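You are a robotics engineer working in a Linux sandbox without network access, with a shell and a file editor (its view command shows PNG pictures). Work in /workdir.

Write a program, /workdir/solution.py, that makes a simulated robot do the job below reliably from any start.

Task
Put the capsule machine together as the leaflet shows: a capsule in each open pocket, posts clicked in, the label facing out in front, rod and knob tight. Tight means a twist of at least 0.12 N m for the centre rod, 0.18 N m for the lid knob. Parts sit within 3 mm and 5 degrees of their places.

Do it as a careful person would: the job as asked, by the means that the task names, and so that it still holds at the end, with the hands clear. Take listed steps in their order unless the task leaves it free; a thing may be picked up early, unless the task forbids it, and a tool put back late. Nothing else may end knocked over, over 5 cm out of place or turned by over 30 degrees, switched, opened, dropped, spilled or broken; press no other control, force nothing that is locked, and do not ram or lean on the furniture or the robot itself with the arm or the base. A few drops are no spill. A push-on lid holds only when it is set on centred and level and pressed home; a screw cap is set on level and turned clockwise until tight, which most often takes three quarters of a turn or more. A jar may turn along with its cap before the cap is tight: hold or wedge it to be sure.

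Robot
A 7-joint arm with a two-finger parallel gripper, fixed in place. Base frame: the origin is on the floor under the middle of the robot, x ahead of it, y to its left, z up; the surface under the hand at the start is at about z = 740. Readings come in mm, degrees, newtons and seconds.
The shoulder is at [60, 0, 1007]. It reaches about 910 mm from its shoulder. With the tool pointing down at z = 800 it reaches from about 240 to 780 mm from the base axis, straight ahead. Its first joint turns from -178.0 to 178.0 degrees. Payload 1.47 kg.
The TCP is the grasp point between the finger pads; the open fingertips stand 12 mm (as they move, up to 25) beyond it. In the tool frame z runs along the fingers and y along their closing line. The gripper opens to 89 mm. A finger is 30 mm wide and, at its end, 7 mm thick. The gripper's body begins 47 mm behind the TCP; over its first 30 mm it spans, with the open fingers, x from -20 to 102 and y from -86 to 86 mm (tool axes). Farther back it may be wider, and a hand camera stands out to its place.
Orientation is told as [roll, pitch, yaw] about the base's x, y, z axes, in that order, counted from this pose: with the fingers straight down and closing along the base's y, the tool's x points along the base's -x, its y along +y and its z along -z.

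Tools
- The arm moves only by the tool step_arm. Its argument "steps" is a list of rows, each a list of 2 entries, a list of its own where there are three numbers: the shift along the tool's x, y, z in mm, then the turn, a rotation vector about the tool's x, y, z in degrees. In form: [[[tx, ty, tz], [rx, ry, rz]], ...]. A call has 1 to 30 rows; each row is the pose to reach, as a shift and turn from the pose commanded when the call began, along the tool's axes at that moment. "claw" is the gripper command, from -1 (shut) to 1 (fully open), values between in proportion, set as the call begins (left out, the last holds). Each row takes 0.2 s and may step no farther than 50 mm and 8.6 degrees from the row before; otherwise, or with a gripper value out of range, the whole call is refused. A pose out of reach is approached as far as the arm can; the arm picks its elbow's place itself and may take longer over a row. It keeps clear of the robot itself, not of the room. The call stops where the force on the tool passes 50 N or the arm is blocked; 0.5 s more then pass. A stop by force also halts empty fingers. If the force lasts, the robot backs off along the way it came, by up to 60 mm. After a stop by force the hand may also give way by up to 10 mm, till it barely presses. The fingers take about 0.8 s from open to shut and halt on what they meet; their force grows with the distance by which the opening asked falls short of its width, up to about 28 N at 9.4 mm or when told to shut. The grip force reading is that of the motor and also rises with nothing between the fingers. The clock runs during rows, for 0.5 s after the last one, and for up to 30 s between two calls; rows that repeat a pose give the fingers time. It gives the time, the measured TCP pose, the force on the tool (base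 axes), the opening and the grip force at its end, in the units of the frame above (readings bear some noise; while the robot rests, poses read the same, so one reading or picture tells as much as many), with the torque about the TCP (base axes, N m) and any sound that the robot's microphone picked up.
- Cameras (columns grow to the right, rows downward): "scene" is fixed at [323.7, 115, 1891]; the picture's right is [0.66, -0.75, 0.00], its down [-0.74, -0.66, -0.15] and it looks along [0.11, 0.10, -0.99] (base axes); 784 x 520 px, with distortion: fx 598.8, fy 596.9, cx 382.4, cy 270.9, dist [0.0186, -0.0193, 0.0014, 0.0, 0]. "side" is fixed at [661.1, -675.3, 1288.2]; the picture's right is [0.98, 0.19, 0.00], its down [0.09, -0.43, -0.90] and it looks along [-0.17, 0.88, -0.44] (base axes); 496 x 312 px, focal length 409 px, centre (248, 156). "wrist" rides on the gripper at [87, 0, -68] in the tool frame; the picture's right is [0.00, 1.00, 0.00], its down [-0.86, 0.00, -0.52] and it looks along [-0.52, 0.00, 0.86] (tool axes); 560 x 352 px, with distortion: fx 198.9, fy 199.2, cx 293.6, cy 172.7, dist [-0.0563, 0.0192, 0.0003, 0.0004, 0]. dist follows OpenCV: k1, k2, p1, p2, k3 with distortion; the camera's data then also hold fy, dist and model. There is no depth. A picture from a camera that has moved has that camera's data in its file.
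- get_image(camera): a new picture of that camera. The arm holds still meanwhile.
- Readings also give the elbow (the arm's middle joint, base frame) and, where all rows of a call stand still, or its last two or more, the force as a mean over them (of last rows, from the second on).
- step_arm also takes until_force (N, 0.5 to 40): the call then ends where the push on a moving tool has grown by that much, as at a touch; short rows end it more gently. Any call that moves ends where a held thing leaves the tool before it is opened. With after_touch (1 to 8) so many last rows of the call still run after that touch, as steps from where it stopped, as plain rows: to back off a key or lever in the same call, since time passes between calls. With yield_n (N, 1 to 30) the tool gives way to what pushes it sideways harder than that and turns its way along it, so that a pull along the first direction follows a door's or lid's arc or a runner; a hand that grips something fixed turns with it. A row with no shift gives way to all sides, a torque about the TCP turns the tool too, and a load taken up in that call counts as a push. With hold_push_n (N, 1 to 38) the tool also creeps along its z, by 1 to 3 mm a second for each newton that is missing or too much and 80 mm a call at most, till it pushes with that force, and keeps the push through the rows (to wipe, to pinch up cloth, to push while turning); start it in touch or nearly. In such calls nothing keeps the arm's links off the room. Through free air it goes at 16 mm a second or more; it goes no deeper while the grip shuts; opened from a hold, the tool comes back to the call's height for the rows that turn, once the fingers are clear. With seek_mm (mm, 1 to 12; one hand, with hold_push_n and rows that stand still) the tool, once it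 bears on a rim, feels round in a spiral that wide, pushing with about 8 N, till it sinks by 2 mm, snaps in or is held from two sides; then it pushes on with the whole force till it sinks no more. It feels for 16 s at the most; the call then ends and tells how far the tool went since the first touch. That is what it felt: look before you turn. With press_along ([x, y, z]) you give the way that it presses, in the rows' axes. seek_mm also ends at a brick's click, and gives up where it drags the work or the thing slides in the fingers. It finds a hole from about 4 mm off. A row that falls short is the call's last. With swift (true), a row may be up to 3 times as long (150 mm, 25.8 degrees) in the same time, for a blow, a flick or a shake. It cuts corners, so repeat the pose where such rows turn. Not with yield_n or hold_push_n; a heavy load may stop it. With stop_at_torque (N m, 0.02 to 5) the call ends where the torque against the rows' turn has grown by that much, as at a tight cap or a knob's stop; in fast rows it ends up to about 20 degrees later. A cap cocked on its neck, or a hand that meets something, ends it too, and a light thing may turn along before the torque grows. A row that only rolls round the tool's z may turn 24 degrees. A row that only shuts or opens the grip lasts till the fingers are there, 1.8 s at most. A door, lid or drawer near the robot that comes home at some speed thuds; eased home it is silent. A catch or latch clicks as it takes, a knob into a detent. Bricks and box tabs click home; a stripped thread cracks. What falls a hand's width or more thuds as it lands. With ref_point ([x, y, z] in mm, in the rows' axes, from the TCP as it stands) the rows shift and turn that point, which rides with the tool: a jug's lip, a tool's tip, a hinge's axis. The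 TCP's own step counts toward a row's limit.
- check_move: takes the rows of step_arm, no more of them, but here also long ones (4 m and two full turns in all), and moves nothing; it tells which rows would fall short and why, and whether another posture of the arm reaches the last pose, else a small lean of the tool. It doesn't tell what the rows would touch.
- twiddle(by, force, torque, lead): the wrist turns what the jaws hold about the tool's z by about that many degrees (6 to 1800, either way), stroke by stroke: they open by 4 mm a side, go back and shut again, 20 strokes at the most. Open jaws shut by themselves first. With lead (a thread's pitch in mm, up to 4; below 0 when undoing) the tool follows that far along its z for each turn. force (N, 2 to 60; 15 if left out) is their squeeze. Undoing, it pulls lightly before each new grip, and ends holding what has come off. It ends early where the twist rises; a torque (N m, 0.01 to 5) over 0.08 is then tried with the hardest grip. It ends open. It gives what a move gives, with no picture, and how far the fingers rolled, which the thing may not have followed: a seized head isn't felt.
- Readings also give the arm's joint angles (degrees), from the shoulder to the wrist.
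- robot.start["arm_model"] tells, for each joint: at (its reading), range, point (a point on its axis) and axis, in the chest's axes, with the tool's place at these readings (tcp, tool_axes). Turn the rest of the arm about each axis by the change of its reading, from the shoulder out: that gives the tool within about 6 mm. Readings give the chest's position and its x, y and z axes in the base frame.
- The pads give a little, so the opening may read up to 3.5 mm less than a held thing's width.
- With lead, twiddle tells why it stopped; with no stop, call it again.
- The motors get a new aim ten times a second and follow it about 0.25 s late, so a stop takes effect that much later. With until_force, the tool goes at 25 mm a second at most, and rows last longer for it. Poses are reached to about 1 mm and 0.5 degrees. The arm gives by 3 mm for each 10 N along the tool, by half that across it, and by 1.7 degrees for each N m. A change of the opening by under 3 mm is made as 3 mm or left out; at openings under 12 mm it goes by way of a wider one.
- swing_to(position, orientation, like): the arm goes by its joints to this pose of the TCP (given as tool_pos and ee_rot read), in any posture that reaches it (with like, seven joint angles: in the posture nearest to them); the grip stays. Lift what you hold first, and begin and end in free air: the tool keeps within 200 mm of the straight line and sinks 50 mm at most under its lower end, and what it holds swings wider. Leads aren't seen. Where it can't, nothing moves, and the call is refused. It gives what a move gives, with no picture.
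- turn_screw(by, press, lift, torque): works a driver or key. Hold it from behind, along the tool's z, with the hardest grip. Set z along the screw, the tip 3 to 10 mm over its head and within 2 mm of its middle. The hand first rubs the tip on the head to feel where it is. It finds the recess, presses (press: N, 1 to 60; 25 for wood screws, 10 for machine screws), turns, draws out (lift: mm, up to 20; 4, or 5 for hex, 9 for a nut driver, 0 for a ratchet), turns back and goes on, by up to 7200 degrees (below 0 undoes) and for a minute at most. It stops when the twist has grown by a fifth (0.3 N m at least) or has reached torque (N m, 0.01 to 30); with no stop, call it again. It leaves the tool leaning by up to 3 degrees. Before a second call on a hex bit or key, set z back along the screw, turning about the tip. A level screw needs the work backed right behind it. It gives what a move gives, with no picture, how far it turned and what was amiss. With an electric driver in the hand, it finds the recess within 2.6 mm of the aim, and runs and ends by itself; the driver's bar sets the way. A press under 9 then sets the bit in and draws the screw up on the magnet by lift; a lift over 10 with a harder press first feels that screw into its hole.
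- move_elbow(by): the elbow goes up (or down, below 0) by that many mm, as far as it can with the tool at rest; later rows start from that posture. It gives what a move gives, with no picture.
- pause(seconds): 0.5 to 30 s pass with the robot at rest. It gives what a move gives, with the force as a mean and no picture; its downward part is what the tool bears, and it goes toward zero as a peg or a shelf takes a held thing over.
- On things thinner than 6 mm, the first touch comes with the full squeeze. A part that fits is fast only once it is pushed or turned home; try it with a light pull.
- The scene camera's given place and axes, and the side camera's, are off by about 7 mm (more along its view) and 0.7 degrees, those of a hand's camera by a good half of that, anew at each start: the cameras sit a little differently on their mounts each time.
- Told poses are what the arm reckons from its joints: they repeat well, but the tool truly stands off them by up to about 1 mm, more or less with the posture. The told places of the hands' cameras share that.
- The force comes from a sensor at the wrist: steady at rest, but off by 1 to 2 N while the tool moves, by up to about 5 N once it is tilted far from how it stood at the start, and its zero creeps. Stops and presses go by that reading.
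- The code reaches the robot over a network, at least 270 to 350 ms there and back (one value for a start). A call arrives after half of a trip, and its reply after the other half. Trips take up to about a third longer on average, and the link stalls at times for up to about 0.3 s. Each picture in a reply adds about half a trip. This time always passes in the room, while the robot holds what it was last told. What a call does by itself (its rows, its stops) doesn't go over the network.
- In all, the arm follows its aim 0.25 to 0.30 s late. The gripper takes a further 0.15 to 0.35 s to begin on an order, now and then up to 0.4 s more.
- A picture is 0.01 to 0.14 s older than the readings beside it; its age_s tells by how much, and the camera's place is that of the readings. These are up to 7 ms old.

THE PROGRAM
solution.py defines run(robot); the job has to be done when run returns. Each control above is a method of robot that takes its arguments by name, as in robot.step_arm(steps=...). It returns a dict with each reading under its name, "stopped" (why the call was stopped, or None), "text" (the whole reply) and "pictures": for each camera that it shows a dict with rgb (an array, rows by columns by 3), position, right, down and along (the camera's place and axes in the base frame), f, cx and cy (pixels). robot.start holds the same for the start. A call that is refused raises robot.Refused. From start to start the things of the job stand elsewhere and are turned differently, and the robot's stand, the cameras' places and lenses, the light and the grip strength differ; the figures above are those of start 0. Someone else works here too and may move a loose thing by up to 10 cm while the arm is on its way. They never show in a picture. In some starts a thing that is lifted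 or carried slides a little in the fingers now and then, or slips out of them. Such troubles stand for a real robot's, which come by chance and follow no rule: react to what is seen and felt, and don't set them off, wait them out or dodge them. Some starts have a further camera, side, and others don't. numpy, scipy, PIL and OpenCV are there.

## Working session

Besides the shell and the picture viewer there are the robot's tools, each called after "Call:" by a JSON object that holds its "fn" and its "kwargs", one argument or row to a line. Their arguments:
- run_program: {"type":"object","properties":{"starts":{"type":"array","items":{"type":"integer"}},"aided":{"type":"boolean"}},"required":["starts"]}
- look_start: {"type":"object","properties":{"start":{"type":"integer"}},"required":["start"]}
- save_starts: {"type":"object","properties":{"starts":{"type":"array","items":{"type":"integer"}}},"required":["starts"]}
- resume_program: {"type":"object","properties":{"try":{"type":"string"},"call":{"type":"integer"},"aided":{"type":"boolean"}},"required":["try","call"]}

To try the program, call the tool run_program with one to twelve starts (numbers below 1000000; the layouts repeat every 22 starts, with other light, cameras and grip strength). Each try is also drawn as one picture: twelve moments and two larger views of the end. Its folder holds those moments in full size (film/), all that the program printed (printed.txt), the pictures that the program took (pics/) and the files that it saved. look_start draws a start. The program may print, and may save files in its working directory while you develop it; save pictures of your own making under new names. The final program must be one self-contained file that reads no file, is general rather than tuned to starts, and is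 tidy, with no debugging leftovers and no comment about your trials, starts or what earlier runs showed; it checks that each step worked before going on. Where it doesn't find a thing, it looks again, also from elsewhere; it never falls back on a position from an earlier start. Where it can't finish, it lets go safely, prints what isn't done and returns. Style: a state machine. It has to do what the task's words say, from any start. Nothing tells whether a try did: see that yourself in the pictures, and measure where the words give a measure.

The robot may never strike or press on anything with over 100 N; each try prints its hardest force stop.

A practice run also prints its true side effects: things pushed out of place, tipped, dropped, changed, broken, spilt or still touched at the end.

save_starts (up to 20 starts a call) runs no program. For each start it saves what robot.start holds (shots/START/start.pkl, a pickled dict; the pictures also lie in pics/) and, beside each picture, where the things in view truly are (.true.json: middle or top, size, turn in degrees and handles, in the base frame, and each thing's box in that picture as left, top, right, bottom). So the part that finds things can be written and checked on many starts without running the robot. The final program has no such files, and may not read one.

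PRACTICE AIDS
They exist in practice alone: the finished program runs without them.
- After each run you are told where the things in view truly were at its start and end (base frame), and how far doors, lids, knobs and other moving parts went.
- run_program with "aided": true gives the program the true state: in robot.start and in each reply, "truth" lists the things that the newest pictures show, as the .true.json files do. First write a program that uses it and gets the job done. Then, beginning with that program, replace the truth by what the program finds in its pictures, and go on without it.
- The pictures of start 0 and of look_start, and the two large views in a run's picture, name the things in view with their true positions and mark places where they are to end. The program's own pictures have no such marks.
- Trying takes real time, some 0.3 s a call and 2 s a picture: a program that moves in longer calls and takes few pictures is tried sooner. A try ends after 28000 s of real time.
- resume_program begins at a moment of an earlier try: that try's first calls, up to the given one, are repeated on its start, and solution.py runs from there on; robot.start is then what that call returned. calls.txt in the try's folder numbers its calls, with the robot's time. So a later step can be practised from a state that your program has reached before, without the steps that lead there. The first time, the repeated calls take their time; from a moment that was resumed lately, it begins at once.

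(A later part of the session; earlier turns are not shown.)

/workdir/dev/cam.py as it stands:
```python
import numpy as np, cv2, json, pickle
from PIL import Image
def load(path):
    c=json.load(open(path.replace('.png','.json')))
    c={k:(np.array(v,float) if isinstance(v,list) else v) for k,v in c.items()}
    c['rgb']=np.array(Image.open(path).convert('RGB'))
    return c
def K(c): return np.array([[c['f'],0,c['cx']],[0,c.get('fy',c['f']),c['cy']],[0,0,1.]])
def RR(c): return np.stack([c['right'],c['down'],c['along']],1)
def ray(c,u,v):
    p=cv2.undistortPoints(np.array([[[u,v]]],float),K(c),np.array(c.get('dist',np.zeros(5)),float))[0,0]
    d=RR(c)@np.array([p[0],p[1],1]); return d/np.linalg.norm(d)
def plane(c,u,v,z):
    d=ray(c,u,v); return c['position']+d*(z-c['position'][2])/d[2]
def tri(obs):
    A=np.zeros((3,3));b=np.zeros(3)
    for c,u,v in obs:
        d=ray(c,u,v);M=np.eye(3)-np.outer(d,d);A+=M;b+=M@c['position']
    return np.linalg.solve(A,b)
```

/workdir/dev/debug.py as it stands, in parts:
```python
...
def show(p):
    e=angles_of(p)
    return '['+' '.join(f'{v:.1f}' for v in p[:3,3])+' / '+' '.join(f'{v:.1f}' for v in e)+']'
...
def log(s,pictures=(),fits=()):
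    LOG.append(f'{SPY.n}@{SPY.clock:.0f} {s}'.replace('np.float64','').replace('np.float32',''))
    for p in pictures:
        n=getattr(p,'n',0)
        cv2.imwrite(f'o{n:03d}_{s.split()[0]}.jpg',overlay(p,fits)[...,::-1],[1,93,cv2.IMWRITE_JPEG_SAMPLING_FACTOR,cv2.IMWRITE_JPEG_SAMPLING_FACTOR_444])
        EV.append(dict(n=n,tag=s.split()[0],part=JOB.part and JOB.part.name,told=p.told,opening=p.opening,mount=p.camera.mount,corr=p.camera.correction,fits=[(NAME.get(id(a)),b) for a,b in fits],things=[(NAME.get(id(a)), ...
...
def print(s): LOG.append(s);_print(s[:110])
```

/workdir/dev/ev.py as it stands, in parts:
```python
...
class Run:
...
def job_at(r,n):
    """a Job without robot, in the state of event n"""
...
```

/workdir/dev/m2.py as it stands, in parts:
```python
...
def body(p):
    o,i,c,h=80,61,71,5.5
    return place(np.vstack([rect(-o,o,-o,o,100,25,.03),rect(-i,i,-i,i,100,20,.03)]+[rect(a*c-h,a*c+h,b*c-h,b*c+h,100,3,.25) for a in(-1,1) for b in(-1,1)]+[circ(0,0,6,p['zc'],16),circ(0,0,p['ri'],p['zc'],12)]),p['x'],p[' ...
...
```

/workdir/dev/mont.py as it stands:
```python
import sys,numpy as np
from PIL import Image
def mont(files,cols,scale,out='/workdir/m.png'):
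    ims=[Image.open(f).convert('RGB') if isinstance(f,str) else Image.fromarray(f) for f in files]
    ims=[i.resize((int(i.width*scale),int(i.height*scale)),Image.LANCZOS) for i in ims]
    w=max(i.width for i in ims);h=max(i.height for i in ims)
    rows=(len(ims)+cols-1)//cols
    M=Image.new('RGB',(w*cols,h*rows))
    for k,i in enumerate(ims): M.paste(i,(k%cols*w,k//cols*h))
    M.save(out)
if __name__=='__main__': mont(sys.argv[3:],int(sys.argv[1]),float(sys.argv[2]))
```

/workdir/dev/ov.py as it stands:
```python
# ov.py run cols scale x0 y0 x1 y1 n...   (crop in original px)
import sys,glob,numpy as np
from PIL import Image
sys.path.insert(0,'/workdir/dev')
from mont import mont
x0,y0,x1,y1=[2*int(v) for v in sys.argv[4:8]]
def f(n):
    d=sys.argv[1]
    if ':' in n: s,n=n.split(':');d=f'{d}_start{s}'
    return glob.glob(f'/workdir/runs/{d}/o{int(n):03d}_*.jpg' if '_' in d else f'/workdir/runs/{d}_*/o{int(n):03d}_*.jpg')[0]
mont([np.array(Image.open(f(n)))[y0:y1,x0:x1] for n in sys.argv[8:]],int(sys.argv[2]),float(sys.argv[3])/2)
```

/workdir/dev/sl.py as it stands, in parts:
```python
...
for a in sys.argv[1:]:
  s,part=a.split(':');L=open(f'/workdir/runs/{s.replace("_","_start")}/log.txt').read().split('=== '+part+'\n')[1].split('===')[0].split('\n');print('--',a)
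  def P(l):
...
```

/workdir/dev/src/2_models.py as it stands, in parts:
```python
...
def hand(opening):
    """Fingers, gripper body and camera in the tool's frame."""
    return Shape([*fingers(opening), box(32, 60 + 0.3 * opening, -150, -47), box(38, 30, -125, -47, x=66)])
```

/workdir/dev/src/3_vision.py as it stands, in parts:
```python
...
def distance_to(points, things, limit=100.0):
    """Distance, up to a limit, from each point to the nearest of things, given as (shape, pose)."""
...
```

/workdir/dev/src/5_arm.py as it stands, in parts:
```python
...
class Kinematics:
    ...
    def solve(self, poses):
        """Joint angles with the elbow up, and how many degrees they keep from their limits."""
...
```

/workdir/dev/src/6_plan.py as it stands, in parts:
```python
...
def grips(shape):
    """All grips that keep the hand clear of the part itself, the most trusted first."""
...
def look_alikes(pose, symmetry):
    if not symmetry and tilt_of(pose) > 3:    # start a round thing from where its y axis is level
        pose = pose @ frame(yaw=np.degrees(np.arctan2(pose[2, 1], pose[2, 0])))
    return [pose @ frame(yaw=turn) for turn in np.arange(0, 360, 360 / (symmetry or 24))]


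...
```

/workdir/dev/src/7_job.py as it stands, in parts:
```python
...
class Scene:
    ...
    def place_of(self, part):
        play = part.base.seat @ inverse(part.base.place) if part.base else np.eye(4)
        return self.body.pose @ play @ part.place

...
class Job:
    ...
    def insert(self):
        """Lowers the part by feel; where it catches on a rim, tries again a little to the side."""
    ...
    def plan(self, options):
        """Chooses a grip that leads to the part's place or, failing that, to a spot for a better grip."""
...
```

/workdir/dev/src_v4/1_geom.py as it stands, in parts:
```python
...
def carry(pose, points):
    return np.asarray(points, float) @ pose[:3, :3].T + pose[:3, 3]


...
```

View /workdir/m.png

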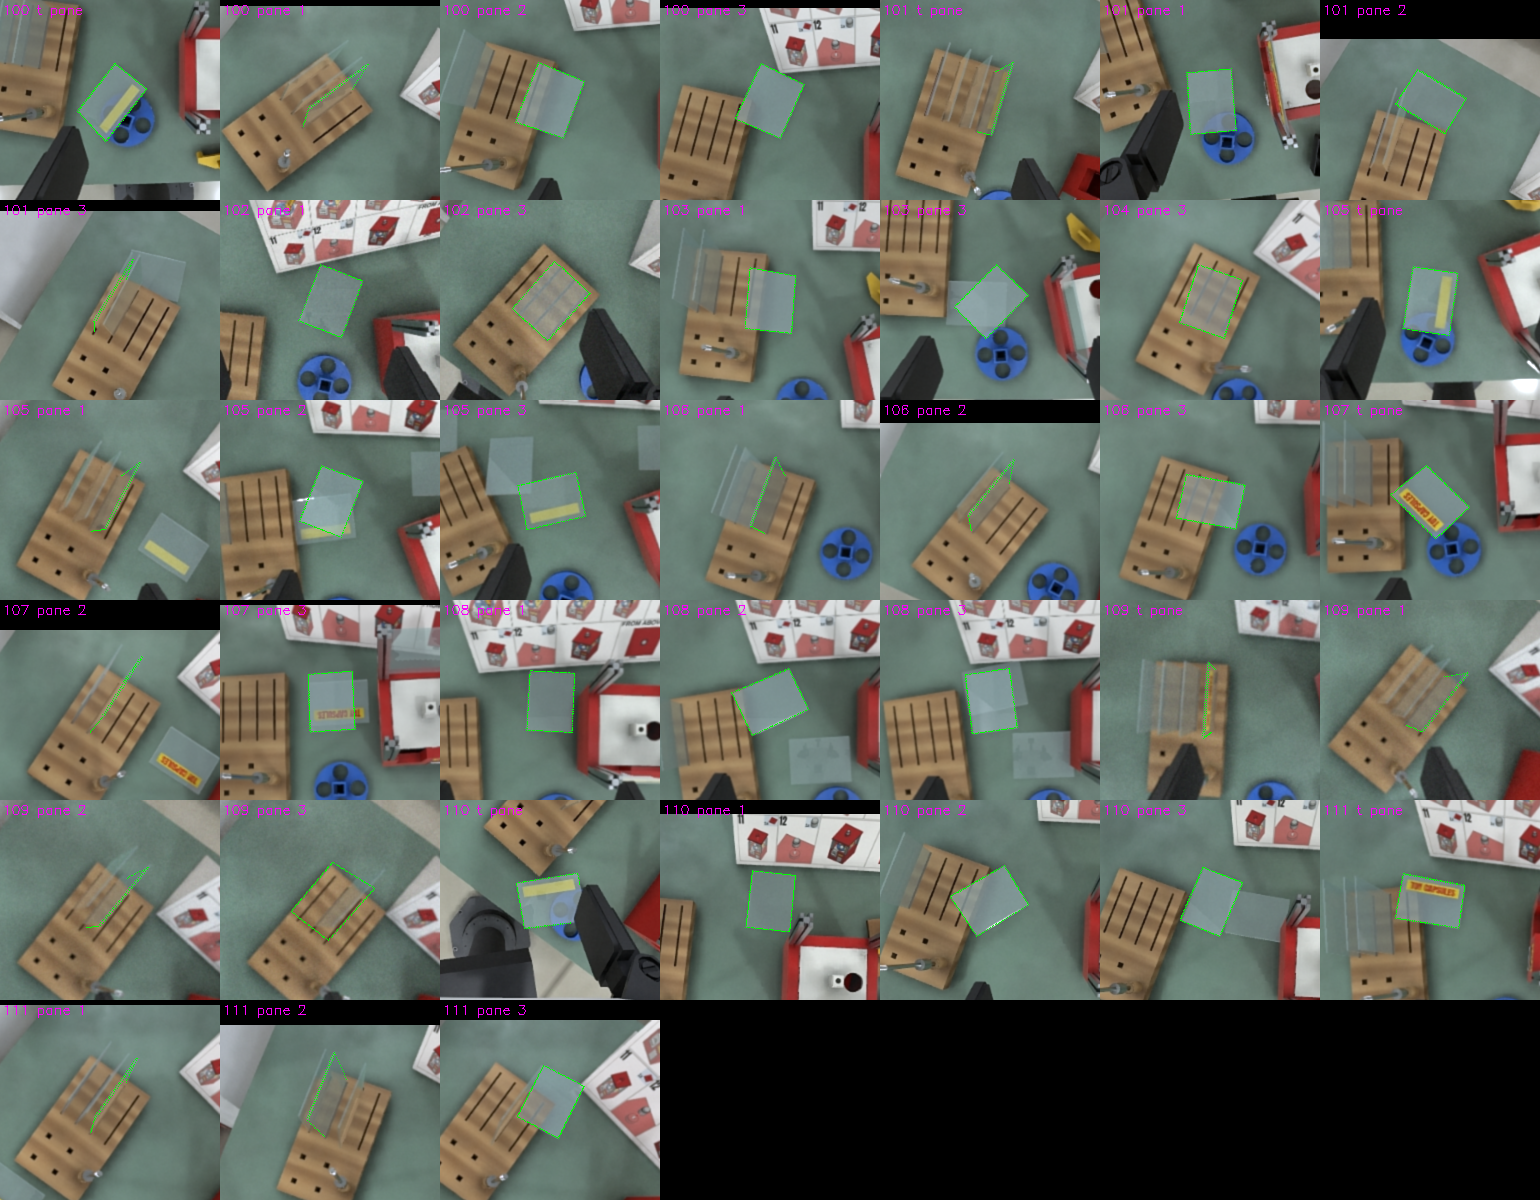

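```bash
cd /workdir; cat dev/sec.sh; bash dev/sec.sh 031_start109 "plain pane 1" 170 | head -30; grep -n "88 N" runs/031_start109/trace.txt | head -1 | cut -c1-330; echo; bash dev/sec.sh 031_start106 "post 3" 150 | grep -v -E "body q|search|machine q" | awk '/sunk/{c++; if(c%9!=1) next} {print}' | head -60
```

```text
#!/bin/bash
# sec.sh run part [width] [full]
bash /workdir/dev/lg${4-2}.sh $1 ${3:-150} | awk -v a="=== $2" '{i=index($0,a)} i&&(i+length(a)-1==length($0)){f=1;print;next} /===/{f=0} f'
324@625 === plain pane 1
324@625 plan grip [0 0 99.5 / 0 0 0] pinch [ . 13.] 
328@630 close q .80 change [.9 -1.7 -.1 / -1.2 0 -.2] at [552 175.4 748 / -4.6 0 177.1]
332@639 FORCED rise
332@639 grip w 2.7 F [-1, -.2, .7] miss [.  .1 .2]
334@642 DROP up 92 side 0
335@643   ! step_arm heard: thud
plain pane 1: it slipped out of the fingers
345@657 machine q .77 [.4 .2 0 / 0 0 -.2]
351@671 search .82 [553 177 748.1 / 7.4 0 -2.8]
351@671 confirm .82 [553.2 177.3 748.1 / 7.6 0 -2.8]
351@671 plan grip [0 0 99.5 / 0 0 0] pinch [ . 13.] 
355@682 close q .75 change [.2 -.9 -.1 / -.7 0 -.2] at [553.1 178.6 748.1 / -8.2 0 177.2]
359@690 grip w 3.1 F [-1.3, -2.7, 1.2] miss [-.  -.7  .2]
364@701 inhand q -.00 [0 0 0 / 0 0 0] slid q -.11 [0 0 3.6 / 0 0 0] w 2.7
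367@713 sunk [-.4 .1 -.3 / -.1 0 -.1] F [-1.3, .1, .6]
371@718 placed q .96 [.5 .2 0 / 0 0 .1]
374@725 top -.2 F [-.8, 0, .8] lean 0
494:678 step_arm {'steps': (4, [[-0.07, 0.768, -64.985], [0.0, -0.0, 0.0]])} -> t 1534.2 [492.1, 523.2, 938.9] [-0.6, 0.4, -31.9] F [-7.3, -13.1, 0.3] M [0.84, -0.49, 0.08] w 87.0 q [49.3, 49.0, 2.1, 49.5, -1.3, 82.2, -97.2] out of reach, approached as far as the arm can: row 4 (row 4: the arm is stretched; short by 11.0 mm and 

98@184 === post 3
98@184 plan grip [1.3 0 113.2 / 0 10 0] pinch [-1. 12.] 
102@192 close q .97 change [.4 .1 0 / 0 0 .1] at [199.7 592.2 750 / 0 0 -59.2]
106@200 FORCED transit
106@200 grip w 18 F [0, -.1, 0] miss [-.5 -.5  .3]
109@205 DROP up 152 side 76
111@208   ! step_arm heard: thud
post 3: it slipped out of the fingers
132@264 confirm .83 [374 522.7 749.8 / 90.9 -8.2 -57.5]
132@264 slide 7 of 7 opening 0 to [323.6 474.1 749.8 / 90.9 -8.2 -57.5]
136@281   ! step_arm stops so far: 1, the hardest at 50 N | the force on the tool passed its limit at 50 N (the readings are from after the stop)
137@285 slid [1.5 .4] F [.5, .3, 3.1]
post 3: it was slid into the open
154@317 confirm .85 [321.8 474.6 750.6 / 90.9 -5 -59.4]
154@317 plan grip [-20.6 0 38.8 / 180 -75 180] pinch [ 9. 19.] [36.6 630.7 748.5 / -43.8 90 0]
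162@342 close q .87 change [-9.1 .3 .2 / -.1 4.9 1.2] at [321.2 474.9 759.7 / 132.7 81.4 -16.3]
162@342 plan grip [-21.2 0 29.3 / 180 -75 180] pinch [ . 22.] [36.6 630.7 748.5 / -43.8 90 0]
168@361 grip w 18.5 F [0, 0, .5] miss [-.1 -.4  .2]
174@385 inhand q .35 [.1 0 .1 / 0 0 0] slid q .21 [0 0 .4 / 0 0 0] w 18.5
176@390 sunk [-10.9 -.3 .2 / 0 0 .1] F [0, -.3, .5]
post 3: it does not go in
226@470 inhand q .05 [0 0 -.1 / 0 0 0] slid q .38 [.1 0 .3 / 0 1.6 0] w 18.0
post 3: it does not go in
288@574 inhand q .35 [-.1 0 -.2 / 0 0 0] slid q .47 [-.1 0 -.4 / 0 0 0] w 18.0
post 3: it does not go in
365@713 inhand q .55 [.2 0 .2 / 0 0 0] slid q .52 [.1 0 .4 / 0 0 0] w 18.0
368@720 sunk [-7.4 .6 -.5 / -.1 -.1 -.1] F [.3, -.4, .5]
post 3: it does not go in
442@852 inhand q .25 [.2 0 .2 / 0 0 0] slid q .51 [-.5 0 -.1 / 0 -10.9 0] w 18.0
post 3: it was put down for a new grip
460@886 confirm .86 [21.3 667.3 750.4 / -132.7 88.6 -133.8]
460@886 plan grip [18.9 0 104 / 0 90 0] pinch [-9. 19.] 
466@901 close q .79 change [-1.5 .6 -.4 / 0 1.3 -1.6] at [20.9 666.7 748.9 / 82.6 -87.4 96.4]
466@901 plan grip [17.9 0 95 / 0 90 0] pinch [ . 18.] 
470@910 grip w 18 F [.1, -.2, .3] miss [.  .4 .7]
476@925 inhand q .85 [0 0 .1 / 0 0 0] slid q .76 [.1 0 .2 / 0 0 0] w 18.0
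post 3: it does not go in
532@1042 settled -.5 fit [0 0 0 / 0 0 0]
538@1067 inhand q .74 [.2 0 0 / 0 0 0] slid q .71 [.2 0 -.1 / 0 0 0] w 18.0
   ...(25) 588@1151 sunk [-1.8 1.5 12 / .1 -.2 -.1] F [.5, -.3, .5]
post 3: it does not go in
592@1163 inhand q .59 [.1 0 0 / 0 0 0] slid q .74 [0 0 -.1 / 0 -.7 0] w 18.0
post 3: it was put down for a new grip
617@1211 confirm .90 [180 516.1 750 / 0 0 31]
617@1211 plan grip [1.3 0 113.2 / 0 10 0] pinch [-1. 12.] 
625@1226 close q .91 change [.4 -.1 0 / 0 0 -.1] at [180.2 515.9 750 / 0 0 -59.1]
629@1235 grip w 18 F [-.3, -.1, -.2] miss [-.6 -.1  .5]
634@1247 inhand q .82 [.2 0 .3 / 0 0 0] slid q .74 [0 0 .8 / 0 0 0] w 18.0
640@1258 placed q .94 [-.1 .2 2 / 0 0 .1]
644@1271 top .7 F [-.1, 0, .5] lean 10
651@1280   ! step_arm heard: snap | stops so far: 1, the hardest at 50 N
651@1280 press F [-6, -2.8, 20.3] 965.8 heard: thudheard: snap
653@1283 top -.9 F [-.4, -.3, -.3] lean 10
```

```bash
cd /workdir; cat > dev/tr.py <<'E'
# tr.py run a b : compact trace
import sys,re
d='/workdir/runs/'+sys.argv[1].replace('_','_start')
for l in open(d+'/trace.txt'):
    if int(sys.argv[2])<=int(l.split()[0])<=int(sys.argv[3]):
        l=re.sub(r' M \[.*?\]','',l);l=re.sub(r'(-?\d+)\.\d+',r'\1',l).replace(', ',' ').replace("'",'').replace('step_arm {steps: ','s').replace('-0 ','0 ').replace('-0]','0]')
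        l=re.sub(r'stops so far: \d+ the hardest at','max',l);print(l.strip()[:int(sys.argv[4]) if len(sys.argv)>4 else 230])
E
python3 dev/tr.py 031_106 133 138; grep -n -m3 "hardest" runs/031_start109/log.txt | cut -c1-200;  grep -n -m1 "hardest" runs/031_start1{08,10}/log.txt | cut -c1-200; bash dev/sec.sh 031_start109 "plain pane 2" 150 | head -32
```

```text
133 s(1 [[0 0 0] [0 0 0]]) claw: -1} -> t 269 [310 504 919] [0 14 141] F [0 0 0] w 0 q [69 23 0 94 -15 67 113] mean force: [0 0 0]
134 swing_to {} -> t 271 [326 494 916] [0 -24 120] F [0 0 0] w 0 q [50 14 4 112 30 46 95]
135 s(4 [[42 0 90] [0 0 0]]) until_force: 15} -> t 276 [326 494 815] [0 -24 120] F [0 0 0] w 0 q [52 24 3 115 37 35 85]
136 s(19 [[16 0 34] [0 0 0]]) until_force: 3} -> t 281 [327 494 786] [0 -25 120] F [0 -2 4] w 0 q [51 27 5 115 40 31 82] max 50 N | stopped in row 18: the force on the tool passed its limit at 50 N (the readings are from after the
137 s(12 [[14 68 -6] [0 0 0]]) hold_push_n: 4 press_along: [0 0 0]} -> t 285 [275 447 786] [0 -24 120] F [0 0 3] w 0 q [51 18 8 130 46 26 78] max 50 N
138 s(4 [[-8 0 -48] [0 0 0]])} -> t 286 [281 435 831] [0 -25 120] F [0 0 0] w 0 q [50 10 6 131 41 32 82] max 50 N
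269:678@1534   ! step_arm out of reach, approached as far as the arm can: row 4 (row 4: the arm is stretched; short by 11.0 mm and 0.0 degrees) | stops so far: 1, the hardest at 88 N | stopped in row 
runs/031_start108/log.txt:42:80@170   ! step_arm stops so far: 1, the hardest at 50 N | stopped in row 8: the force on the tool passed its limit at 50 N (the readings are from after the stop); the com
runs/031_start110/log.txt:131:295@571   ! step_arm stops so far: 1, the hardest at 58 N | stopped in row 9: the force on the tool passed its limit at 58 N (the readings are from after the stop); the c
376@729 === plain pane 2
376@729 plan grip [0 0 99.5 / 0 0 0] pinch [ . 13.] 
plain pane 2: the rack is not where it was
387@743 machine q .77 [-.3 .1 0 / 0 0 -.1]
393@756 search .57 .45 .52 [629.1 210 748 / -5.6 0 176.2]
399@788 confirm .22 [643.8 205.9 755 / -3.1 6.8 177]
plain pane 2: what looked like it is something else
405@798 machine q .74 [-.3 -.1 0 / 0 0 0]
411@810 search .35 .52 .53 [610.8 237.3 858.1 / -157.4 -6.7 -3]
417@842 confirm .32 [630.3 273.9 766.5 / 21.1 -6.6 -3.7]
plain pane 2: what looked like it is something else
423@851 machine q .77 [-.4 -.1 0 / 0 0 0]
429@863 search .42 .54 .58 [676.8 154.8 817.7 / 98.3 48.4 -86]
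435@894 confirm .45 [581.9 158.5 808.1 / 82.8 -48.4 93.1]
plain pane 2: what looked like it is something else
441@905 machine q .77 [-.4 .1 0 / 0 0 -.2]
447@919 search .38 .59 .42 [649.2 240.4 761.6 / 1.4 0 -2.8]
453@950 confirm .52 [649.9 239.4 761.6 / 1.6 0 -2.4]
453@950 plan grip [-65 0 74.5 / 0 0 0] pinch [-9. 19.] [626.5 136.3 748 / 0 0 177.5]
457@974 close q .53 change [0 -1 0 / .2 0 -1] at [650 240.5 761.6 / -1.3 0 176.7]
461@984 FORCED transit
461@984 grip w 3.1 F [-.3, .5, .3] miss [-.1 -.1  .1]
464@990 DROP up 128 side 81
465@991   ! step_arm heard: thud
plain pane 2: it slipped out of the fingers
476@1008 machine q .76 [-.4 0 0 / 0 0 0]
483@1024 search .27 .43 .79 [764.2 217.2 741.7 / -88.8 -.8 -73.6]
491@1057 confirm .93 [763.3 217.5 742.6 / 88.3 .4 106.3]
491@1057 slide 6 of 7 opening 0 to [817.1 286.5 745.4 / 91.7 -.4 -73.7]
496@1077 slid [.4 .7] F [.3, -.1, 3.4]
plain pane 2: it was slid into the open
505@1090 machine q .77 [-.6 -.2 0 / 0 0 -.1]
```

```bash
cd /workdir; python3 dev/tr.py 031_109 676 679 400; grep -n -B2 "on its way" runs/031_start109/log.txt | head -8 | cut -c1-200; python3 - <<'E'
import sys,glob;sys.path.insert(0,'/workdir/dev')
from mont import mont
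from PIL import Image;import numpy as np
ims=[np.array(Image.open(glob.glob(f'/workdir/shots/{s}/pics/*scene.png')[0]).convert('RGB').resize((392,260))) for s in (21,0,1,2,3,4,5,6,7,8,9,10)]
mont(ims,4,1)
E
```

```text
676 s(2 [[7 1 3] [2 0 0]])} -> t 1531 [490 526 927] [2 0 -31] F [-16 -42 -5] w 83 q [49 45 1 58 -1 74 -97]
677 s(1 [[0 0 0] [0 0 0]]) claw: 1} -> t 1532 [490 526 927] [2 0 -31] F [-16 -42 -5] w 83 q [49 45 1 58 -1 74 -97] mean force: [-16 -42 -5]
678 s(4 [[0 0 -64] [0 0 0]])} -> t 1534 [492 523 938] [0 0 -31] F [-7 -13 0] w 87 q [49 49 2 49 -1 82 -97] out of reach approached as far as the arm can: row 4 (row 4: the arm is stretched; short by 11 mm and 0 degrees) | max 88 N | stopped in row 4: the force on the tool passed its limit at 88 N (the readings are from after the stop); the commanded pose is now the measured one
679 s(1 [[0 0 0] [0 0 0]]) claw: 1} -> t 1535 [491 522 938] [-1 0 -31] F [-5 -10 0] w 87 q [49 50 1 47 -1 84 -97] mean force: [-3 -7 0] | max 88 N
256-639@1421 search 0.61 0.41 0.68 [503.4 489.0 864.4 / 179.6 38.2 -88.7]
257-642@1448 SETBACK
258:plain pane 3: the arm was stopped on its way: 
--
266-674@1525 machine q 0.73 [0.8 0.1 0.0 / 0.0 0.0 -0.3]
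267-676@1531 SETBACK
268:plain pane 3: the arm was stopped on its way: 
--
```

View /workdir/m.png

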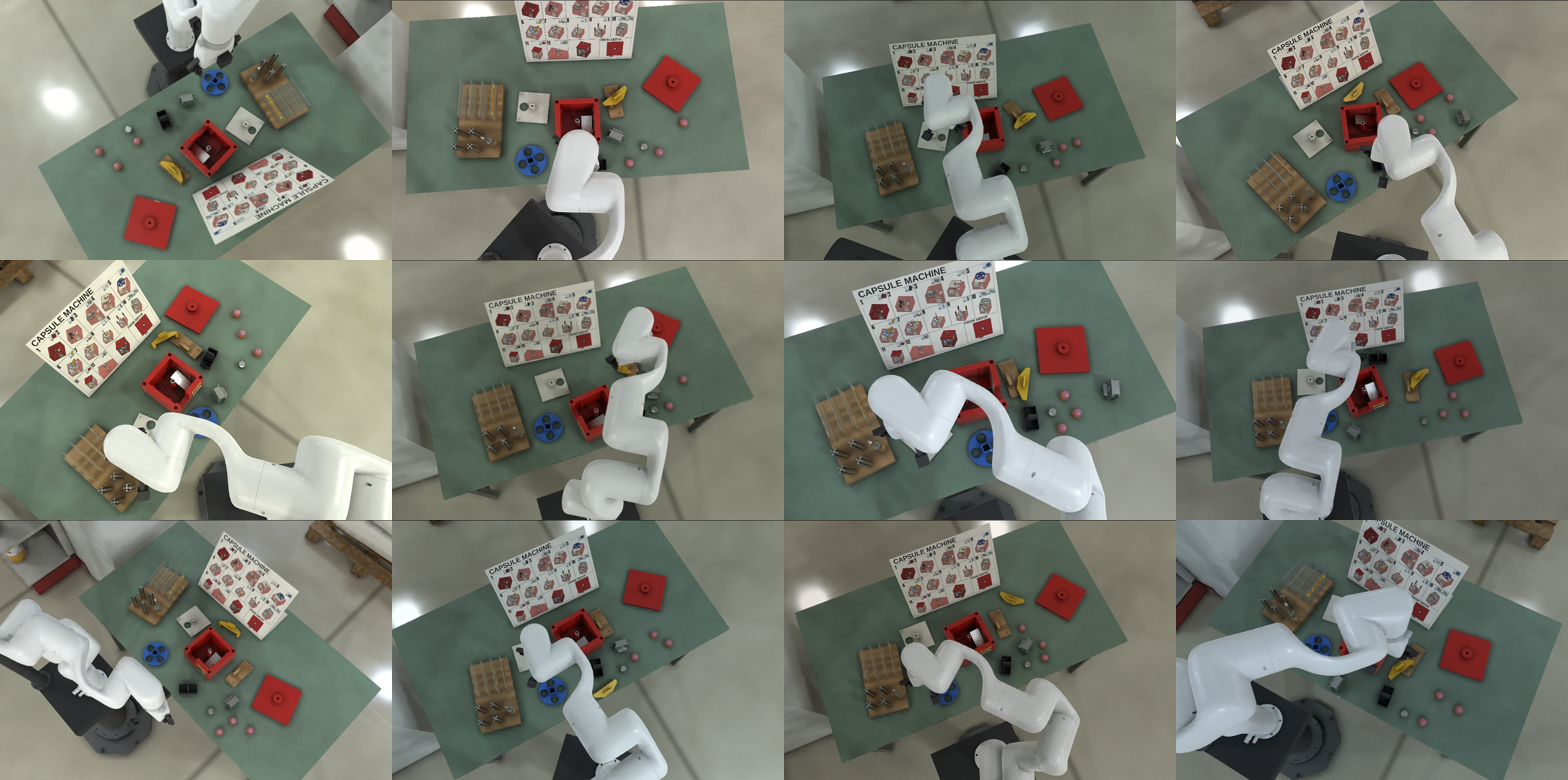

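```bash
cd /workdir; grep -A3 "=== plain pane 2" runs/031_start109/log.txt | cut -c1-150; bash dev/sec.sh 031_start101 "plain pane 2" 150 | head -12;  bash dev/sec.sh 031_start111 "plain pane 1" 150 | head -12; ls runs/031_start109/o3[5-9]* | xargs -n1 basename | tr '\n' ' '; python3 dev/ov.py 031 3 .9 0 0 560 352 109:355 109:383 109:385 109:389 109:391 109:393
```

```text
376@729 === plain pane 2
376@729 plan grip [-0.0 0.0 99.5 / 0.0 -0.0 0.0] pinch [ 0. 13.] 
381@735 body q 0.44 rack [-3.0 2.3 0.0 / 0.0 0.0 0.2]
381@735 SETBACK
734@1610 === plain pane 2
734@1610 plan grip [0 0 109.5 / 0 0 0] pinch [ . 22.] 
739@1627 close q .67 change [-6.4 -.4 1 / -.3 .3 -.2] at [626.9 274.4 754.9 / 6.8 7.4 -166.6]
739@1627 plan grip [-9 0 106.5 / 0 0 0] pinch [-9. 19.] 
plain pane 2: the fingers ran into something
751@1654 machine q .67 [.4 1 0 / 0 0 0]
757@1666 search .27 .88 [822 256.7 744.8 / -90.3 -.2 88.2]
764@1692 confirm .95 [723.7 259.9 743.6 / 89.6 .4 88.2]
764@1692 slide 5 of 69 opening 88.8 to [825.8 297.8 744.3 / 90.4 -.4 -91.8]
770@1716 slid [1.9 .4] F [-.2, -1.9, 6.1]
plain pane 2: it lies flat and was slid along
plain pane 2: the arm was stopped as it rose: 
721@1555 === plain pane 1
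721@1555 slide 7 of 7 opening 0 to [329 565.2 748.1 / -7.4 0 46.1]
727@1595 slid [5.6 .1] F [.5, 0, -1.4]
plain pane 1: it was slid into the open
735@1608 machine q .83 [-.3 -.1 0 / 0 0 -.1]
741@1620 search .90 [272.5 605 748.1 / -7.9 0 46.4]
747@1637 confirm .81 [271.9 605.7 748.1 / 7.3 0 -133.6]
747@1637 slide 7 of 7 opening 0 to [329.5 566 748.1 / 7.3 0 -133.6]
752@1679 slid [5.8 . ] F [.2, -.2, -.9]
plain pane 1: it was slid into the open
760@1692 machine q .84 [-.3 -.3 0 / 0 0 -.1]
766@1706 search .76 [272.5 604.8 748.1 / -7.9 0 46.4]
o351_confirm.jpg o351_search.jpg o353_close.jpg o355_close.jpg o364_inhand.jpg o371_placed.jpg o383_search.jpg o385_search.jpg o387_search.jpg o389_search.jpg o391_search.jpg o393_search.jpg o395_confirm.jpg o397_confirm.jpg o399_confirm.jpg 
```

View /workdir/m.png

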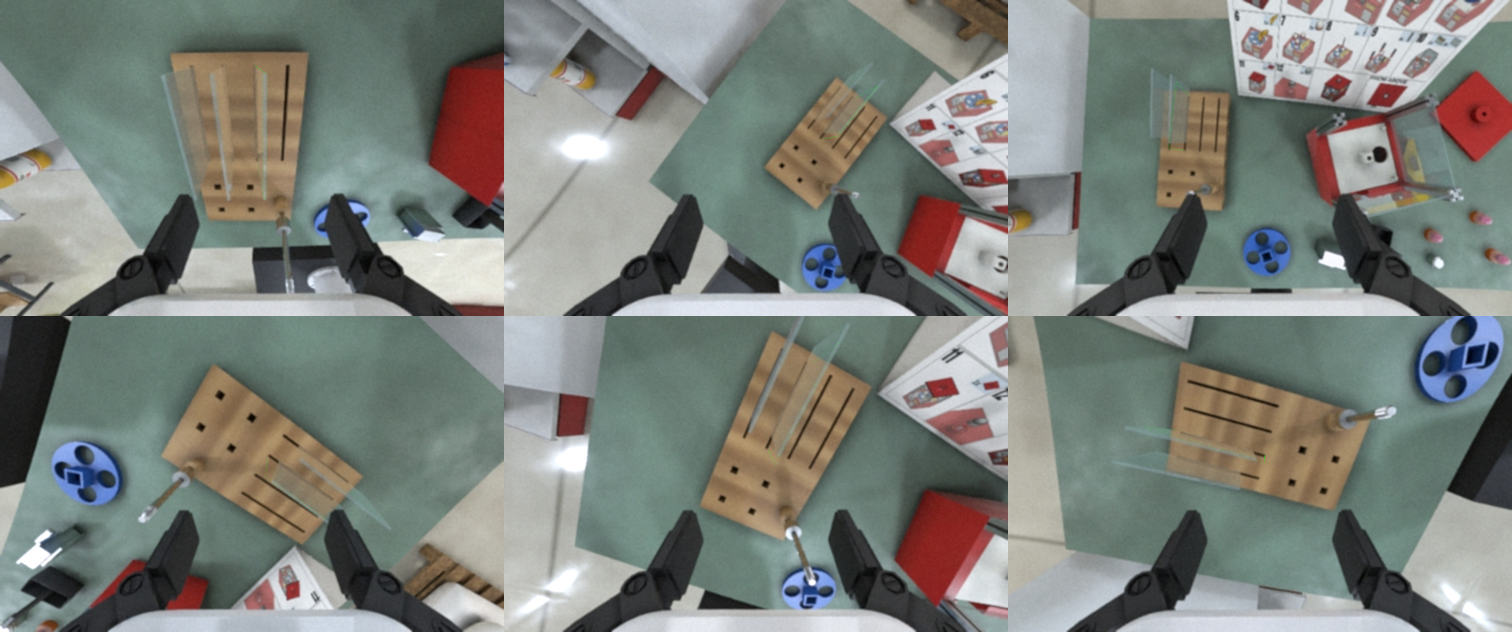

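```bash
cd /workdir; python3 dev/tr.py 031_109 359 364 170;python3 dev/tr.py 031_109 376 381 170; cat > dev/tt.py <<'E'
# tt.py run name a b : true places over time
import pickle,sys
ev=pickle.load(open('/workdir/runs/'+sys.argv[1].replace('_','_start')+'/ev.pkl','rb'));last=None
for e in sorted(ev,key=lambda e:e['n']):
    if int(sys.argv[3])<=e['n']<=int(sys.argv[4]):
        s=sorted((*map(int,t['centre']),int(t['yaw']),int(t['tilt'])) for t in e['truth'] if sys.argv[2] in t['name'])
        if s and s!=last: print(e['n'],e['tag'],s);last=s
E
python3 dev/tt.py 031_109 "plain pane" 340 390; python3 dev/tt.py 031_101 "plain pane" 0 740 | awk '{print $1,$2,$(NF-9),$(NF-8),$(NF-7),$(NF-4),$(NF-3),$(NF-2)}' | grep -E "807|285" | awk 'NR%6==1' | tail -12
```

```text
359 s(1 [[0 0 0] [0 0 0]]) claw: -1} -> t 689 [552 163 846] [-7 0 177] F [-1 -2 1] w 3 q [15 16 1 117 10 43 11] mean force: [-1 -1 1]
360 s(3 [[0 -3 -24] [0 0 0]])} -> t 691 [551 164 871] [-7 0 177] F [-3 0 -3] w 3 q [14 14 1 116 9 48 12]
361 s(6 [[0 -28 -197] [0 0 0]])} -> t 694 [552 164 1070] [-8 0 177] F [-1 0 0] w 2 q [14 5 0 94 7 77 16]
362 s(18 [[29 405 -58] [-8 -1 -15]])} -> t 699 [562 -246 1071] [0 0 -167] F [0 0 0] w 2 q [-14 17 -14 78 4 85 -41]
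363 s(1 [[0 0 15] [0 0 0]]) until_force: 15} -> t 701 [562 -246 1055] [0 0 -167] F [0 0 0] w 2 q [-14 17 -14 81 4 82 -41]
376 s(1 [[0 0 0] [0 0 0]]) claw: 1} -> t 728 [562 -246 1003] [0 0 -166] F [0 0 0] w 88 q [-14 16 -13 90 3 73 -42] mean force: [0 0 0]
377 swing_to {} -> t 730 [549 195 971] [0 0 -107] F [0 0 1] w 88 q [21 10 0 102 0 66 -50]
378 s(2 [[0 0 50] [0 0 0]])} -> t 732 [549 194 921] [0 0 -107] F [0 0 0] w 88 q [21 13 0 108 0 58 -50]
380 swing_to {} -> t 735 [541 207 921] [0 0 177] F [0 0 0] w 88 q [23 12 0 108 0 58 25]
341 search [(553, 170, 797, -3, 7), (554, 209, 797, -3, 5), (555, 247, 797, -3, 5)]
364 inhand [(562, -246, 1006, 13, 0), (644, 206, 805, -3, 10), (655, 243, 806, -3, 10)]
371 placed [(563, -247, 890, 13, 0), (644, 206, 805, -3, 10), (655, 243, 806, -3, 10)]
```

```bash
cd /workdir; cat > dev/why.py <<'E'
# why.py run n : what stands in the way of the best grips
import sys;sys.path.insert(0,'/workdir/dev')
from ev import *
r=Run(sys.argv[1].replace('_','_start'));n=int(sys.argv[2]);j=job_at(r,n);p=j.part;p.pose=r.e(n)['fits'][0][1];K=j.arm.kinematics
for nm,poses in(('src',look_alikes(p.pose,p.symmetry)),('dst',look_alikes(j.scene.place_of(p),p.symmetry))):
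  for pose in poses[:4]:
    g=grips(p.shape)[0];t=pose@g.tool;q,m=K.solve([t])
    print(nm,show(pose),m,[(o.name,round(d,1)) for o in j.scene.everything if o is not p and o.pose is not None for d in [distance_to(carry(t,hand(g.wide).skin),[(o.shape,j.scene.body.pose@o.seat if o.seated else o.pose)]).min()] if d<6])
print([(o.name,show(o.pose)) for o in j.scene.parts if o.shape is p.shape and o.pose is not None]);print(j.plan(grips(p.shape)))
E
python3 dev/why.py 031_111 747 | sed 's/np.float64//g'; grep -n -B1 "arm was stopped" runs/031_start1{11,10,03}/log.txt | grep SETB | cut -c6-60 | head -12;  python3 dev/tr.py 031_111 $(grep -m1 -B1 "arm was stopped" runs/031_start111/log.txt | head -1 | cut -d@ -f1 | awk '{print $1-3,$1}') 330
```

```text
src [271.9 605.7 748.1 / 7.3 -0.0 -133.6] [36.35] [('plain pane 2', (-1.1))]
src [271.9 605.7 748.1 / -7.3 0.0 46.4] [23.38] [('plain pane 2', (-1.1))]
dst [460.2 253.5 840.0 / 0.0 0.0 -49.1] [38.35] []
dst [460.2 253.5 840.0 / 0.0 0.0 130.9] [38.37] []
[('front pane', '[64.6 489.2 744.0 / -91.0 0.5 136.2]'), ('plain pane 1', '[271.9 605.7 748.1 / 7.3 -0.0 -133.6]'), ('plain pane 2', '[242.4 632.3 748.1 / 6.0 -0.0 46.4]'), ('plain pane 3', '[216.2 657.0 748.0 / 4.8 0.0 46.3]')]
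False
031_start111/log.txt-293-674@1431 SETBACK
031_start111/log.txt-295-678@1436 SETBACK
031_start111/log.txt-301-696@1493 SETBACK
031_start111/log.txt-303-700@1499 SETBACK
031_start111/log.txt-305-701@1500 SETBACK
031_start110/log.txt-242-607@1334 SETBACK
031_start110/log.txt-248-626@1380 SETBACK
031_start110/log.txt-298-777@1742 SETBACK
031_start103/log.txt-279-704@1481 SETBACK
672 s(30 [[-6 17 43] [-18 15 -131]])} -> t 1421 [52 397 876] [28 -18 -36] F [1 0 0] w 33 q [100 -7 5 145 -47 47 -8]
673 s(30 [[20 -46 17] [-13 -14 -134]])} -> t 1428 [27 375 833] [-41 -16 113] F [1 0 0] w 33 q [100 -5 10 155 -76 40 -111]
674 s(6 [[6 12 0] [0 -3 -27]])} -> t 1430 [21 370 826] [-44 -3 131] F [1 0 0] w 33 q [100 -5 11 156 -80 40 -127] out of reach approached as far as the arm can: row 6 (row 6: the arm would meet the robots body; short by 3 mm and 5 degrees)
```

```bash
cd /workdir; for a in "102 post 1" "106 plain pane 2" "111 plain pane 2" "103 post 1"; do bash dev/sec.sh 031_start${a%% *} "${a#* }" 130 | grep -v -E "body q|search|machine q" | head -19; done
```

```text
37@79 === post 1
37@79 plan grip [0 0 110.9 / 0 0 0] pinch [ . 12.] 
46@95 close q .97 change [.1 .5 0 / 0 0 0] at [284.9 192.9 750 / 0 0 -97.1]
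52@107 grip w 18.1 F [-.3, -.5, .2] miss [ .4 -.3  .2]
57@120 inhand q .08 [0 0 0 / 0 0 0] slid q .22 [0 0 -12.2 / 0 0 0] w 18.1
60@125 sunk [-1.7 .7 21.3 / .4 .2 -.1] F [.2, -.8, .8]
63@129 sunk [0 .6 20.9 / 0 .2 .2] F [-.2, -.5, .9]
   ...(13) 96@182 sunk [-2.5 1.8 19.5 / .2 .5 0] F [.5, -.4, 1.2]
post 1: it does not go in
101@197 settled 18.4 fit [0 0 0 / 0 0 0]
106@205 inhand q .57 [.1 0 .1 / 0 0 0] slid q .85 [0 0 0 / 0 -.9 0] w 18.1
108@209 sunk [.8 -1.1 11.6 / -.3 -.1 -.3] F [0, -.3, .2]
110@212 sunk [1 -.1 11.6 / .2 0 .2] F [-.1, -.2, .5]
   ...(4) 114@220 sunk [-.9 .3 .9 / .2 .1 -.3] F [-.2, -.2, .6]
118@225 placed q 1.00 [.1 -.4 2 / 0 0 -.3]
121@232 top 1.4 F [-.1, -.2, .7] lean 0
126@239   ! step_arm heard: snap
126@239 press F [-10.8, 2.8, 26.9] 964.6 heard: snap
128@241 top .3 F [-.1, 0, .4] lean 0
796@1566 === plain pane 2
796@1566 plan grip [-76.2 0 52.1 / 0 75 180] pinch [ 9. 19.] [316.7 626.7 748 / 0 0 30.9]
801@1589 close q .72 change [-.5 1.9 .2 / 1.1 0 -.1] at [314.9 626.8 748 / -4.8 0 30.6]
807@1603 FORCED rise
807@1603 grip w 3.2 F [1, -3.7, 1.4] miss [-.3 -1.7 -.8]
809@1605 DROP up 29 side 6
813@1609 inhand q -.00 [0 0 0 / 0 0 0] slid q -.11 [0 0 -3.6 / 0 0 0] w 2.8
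816@1614 sunk [-.3 -.6 29 / -.2 0 -.1] F [.5, -2, .8]
819@1620 sunk [1.2 1.1 16.5 / -.1 -1.1 0] F [-1.3, -2.9, .7]
   ...(13) 842@1657 sunk [-2 0 15.2 / -.1 0 -.2] F [.8, -.5, -.2]
plain pane 2: it does not go in
847@1673 settled 15.1 fit [0 0 0 / 0 0 0]
855@1690 inhand q -.00 [0 0 0 / 0 0 0] slid q -.03 [0 0 0 / 0 0 0] w 2.8
857@1694 sunk [.8 .2 13.8 / .1 0 .2] F [-.1, -.7, -.8]
859@1699 sunk [2.6 -.7 13.4 / .2 -.4 -.3] F [.1, -.7, .1]
   ...(3) 861@1704 sunk [-.4 -1 0 / -.2 .1 .1] F [-.3, -.9, -.5]
plain pane 2: it was put down for a new grip
878@1735 confirm .84 [314.1 630.3 748 / .4 0 30.9]
878@1735 plan grip [-3.7 0 103.8 / 0 30 180] pinch [-3. 13.] 
971@2362 === plain pane 2
971@2362 plan grip [76.6 0 57.5 / 0 60 0] pinch [ 9. 19.] [254.8 646.5 748 / 0 0 -134.3]
975@2401 close q .83 change [1.3 -2.2 .3 / -1.3 0 -.1] at [256.4 646 748.1 / 6.9 0 -134.3]
981@2416 FORCED transit
981@2416 grip w 2.7 F [2.4, .1, .1] miss [-.1 -.4  .1]
983@2418 DROP up 27 side 3
987@2423 inhand q -.00 [0 0 0 / 0 0 0] slid q -.10 [0 0 -2.4 / 0 0 0] w 2.7
990@2428 sunk [-.6 -.1 26.9 / 0 .2 0] F [2.5, .5, .8]
993@2433 sunk [3.3 .2 27.1 / .4 -.1 -.3] F [2.4, -1, 1.5]
   ...(13) 1017@2475 sunk [-2.1 0 13.2 / -.5 -.5 -.5] F [1.7, -.4, .1]
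plain pane 2: it does not go in
1022@2492 settled 12.8 fit [0 0 0 / 0 0 0]
1030@2509 inhand q -.00 [0 0 0 / 0 0 0] slid q -.03 [0 0 0 / 0 0 0] w 2.7
1032@2514 sunk [1.4 .5 11.7 / -.1 -.3 -.1] F [1.6, -1, -.6]
1034@2519 sunk [1.8 .7 .1 / .3 .1 -.1] F [2.2, -.6, .2]
plain pane 2: it was put down for a new grip
1051@2551 confirm .84 [260.3 647 748.1 / -8.7 0 45.7]
1051@2551 plan grip [75.5 0 62.8 / 0 -45 180] pinch [-9. 19.] [256.8 649.6 748 / 0 0 -134.4]
1055@2577 close q .82 change [.5 -1.4 .2 / -1.2 0 -.1] at [259.1 648.1 748 / 7.5 0 -134.4]
32@71 === post 1
32@71 plan grip [0 0 110.9 / 0 0 0] pinch [ . 12.] 
40@84 close q .98 change [.2 .3 0 / 0 0 .2] at [253 498.9 750 / 0 0 -51.6]
44@92 FORCED transit
44@92 grip w 18 F [-.2, .1, .4] miss [-.2 -.4 -.4]
47@99 DROP up 201 side 249
48@100   ! step_arm heard: thud
post 1: it slipped out of the fingers
72@158 confirm .82 [408.6 381.5 753.4 / -93.4 -2.8 64.2]
72@158 plan grip [-17.9 0 35 / 0 -90 0] pinch [ . 18.] 
80@178 close q .74 change [-6 0 4 / -.2 3.8 2.6] at [404.5 383.2 759.2 / -179.1 82.9 -25]
80@178 plan grip [-17.9 0 35 / 0 -90 0] pinch [ . 18.] 
84@186 grip w 18 F [0, .4, .2] miss [.6 .1 .1]
89@202 inhand q .26 [0 0 0 / 0 0 0] slid q .34 [0 0 -9.7 / 0 0 0] w 18.0
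92@208 sunk [.5 .3 16.5 / 0 0 0] F [1, 2.1, 1.9]
95@213 sunk [.8 .3 16.4 / 0 -.1 0] F [1.3, 2.3, 1.7]
   ...(25) 164@328 sunk [-2.2 1.3 16.5 / .2 -.1 .2] F [1.7, 2.6, 1.4]
post 1: it does not go in
166@330 inhand q .26 [0 0 0 / 0 0 0] slid q .42 [6.1 0 -.1 / 0 -15.3 0] w 18.0
```

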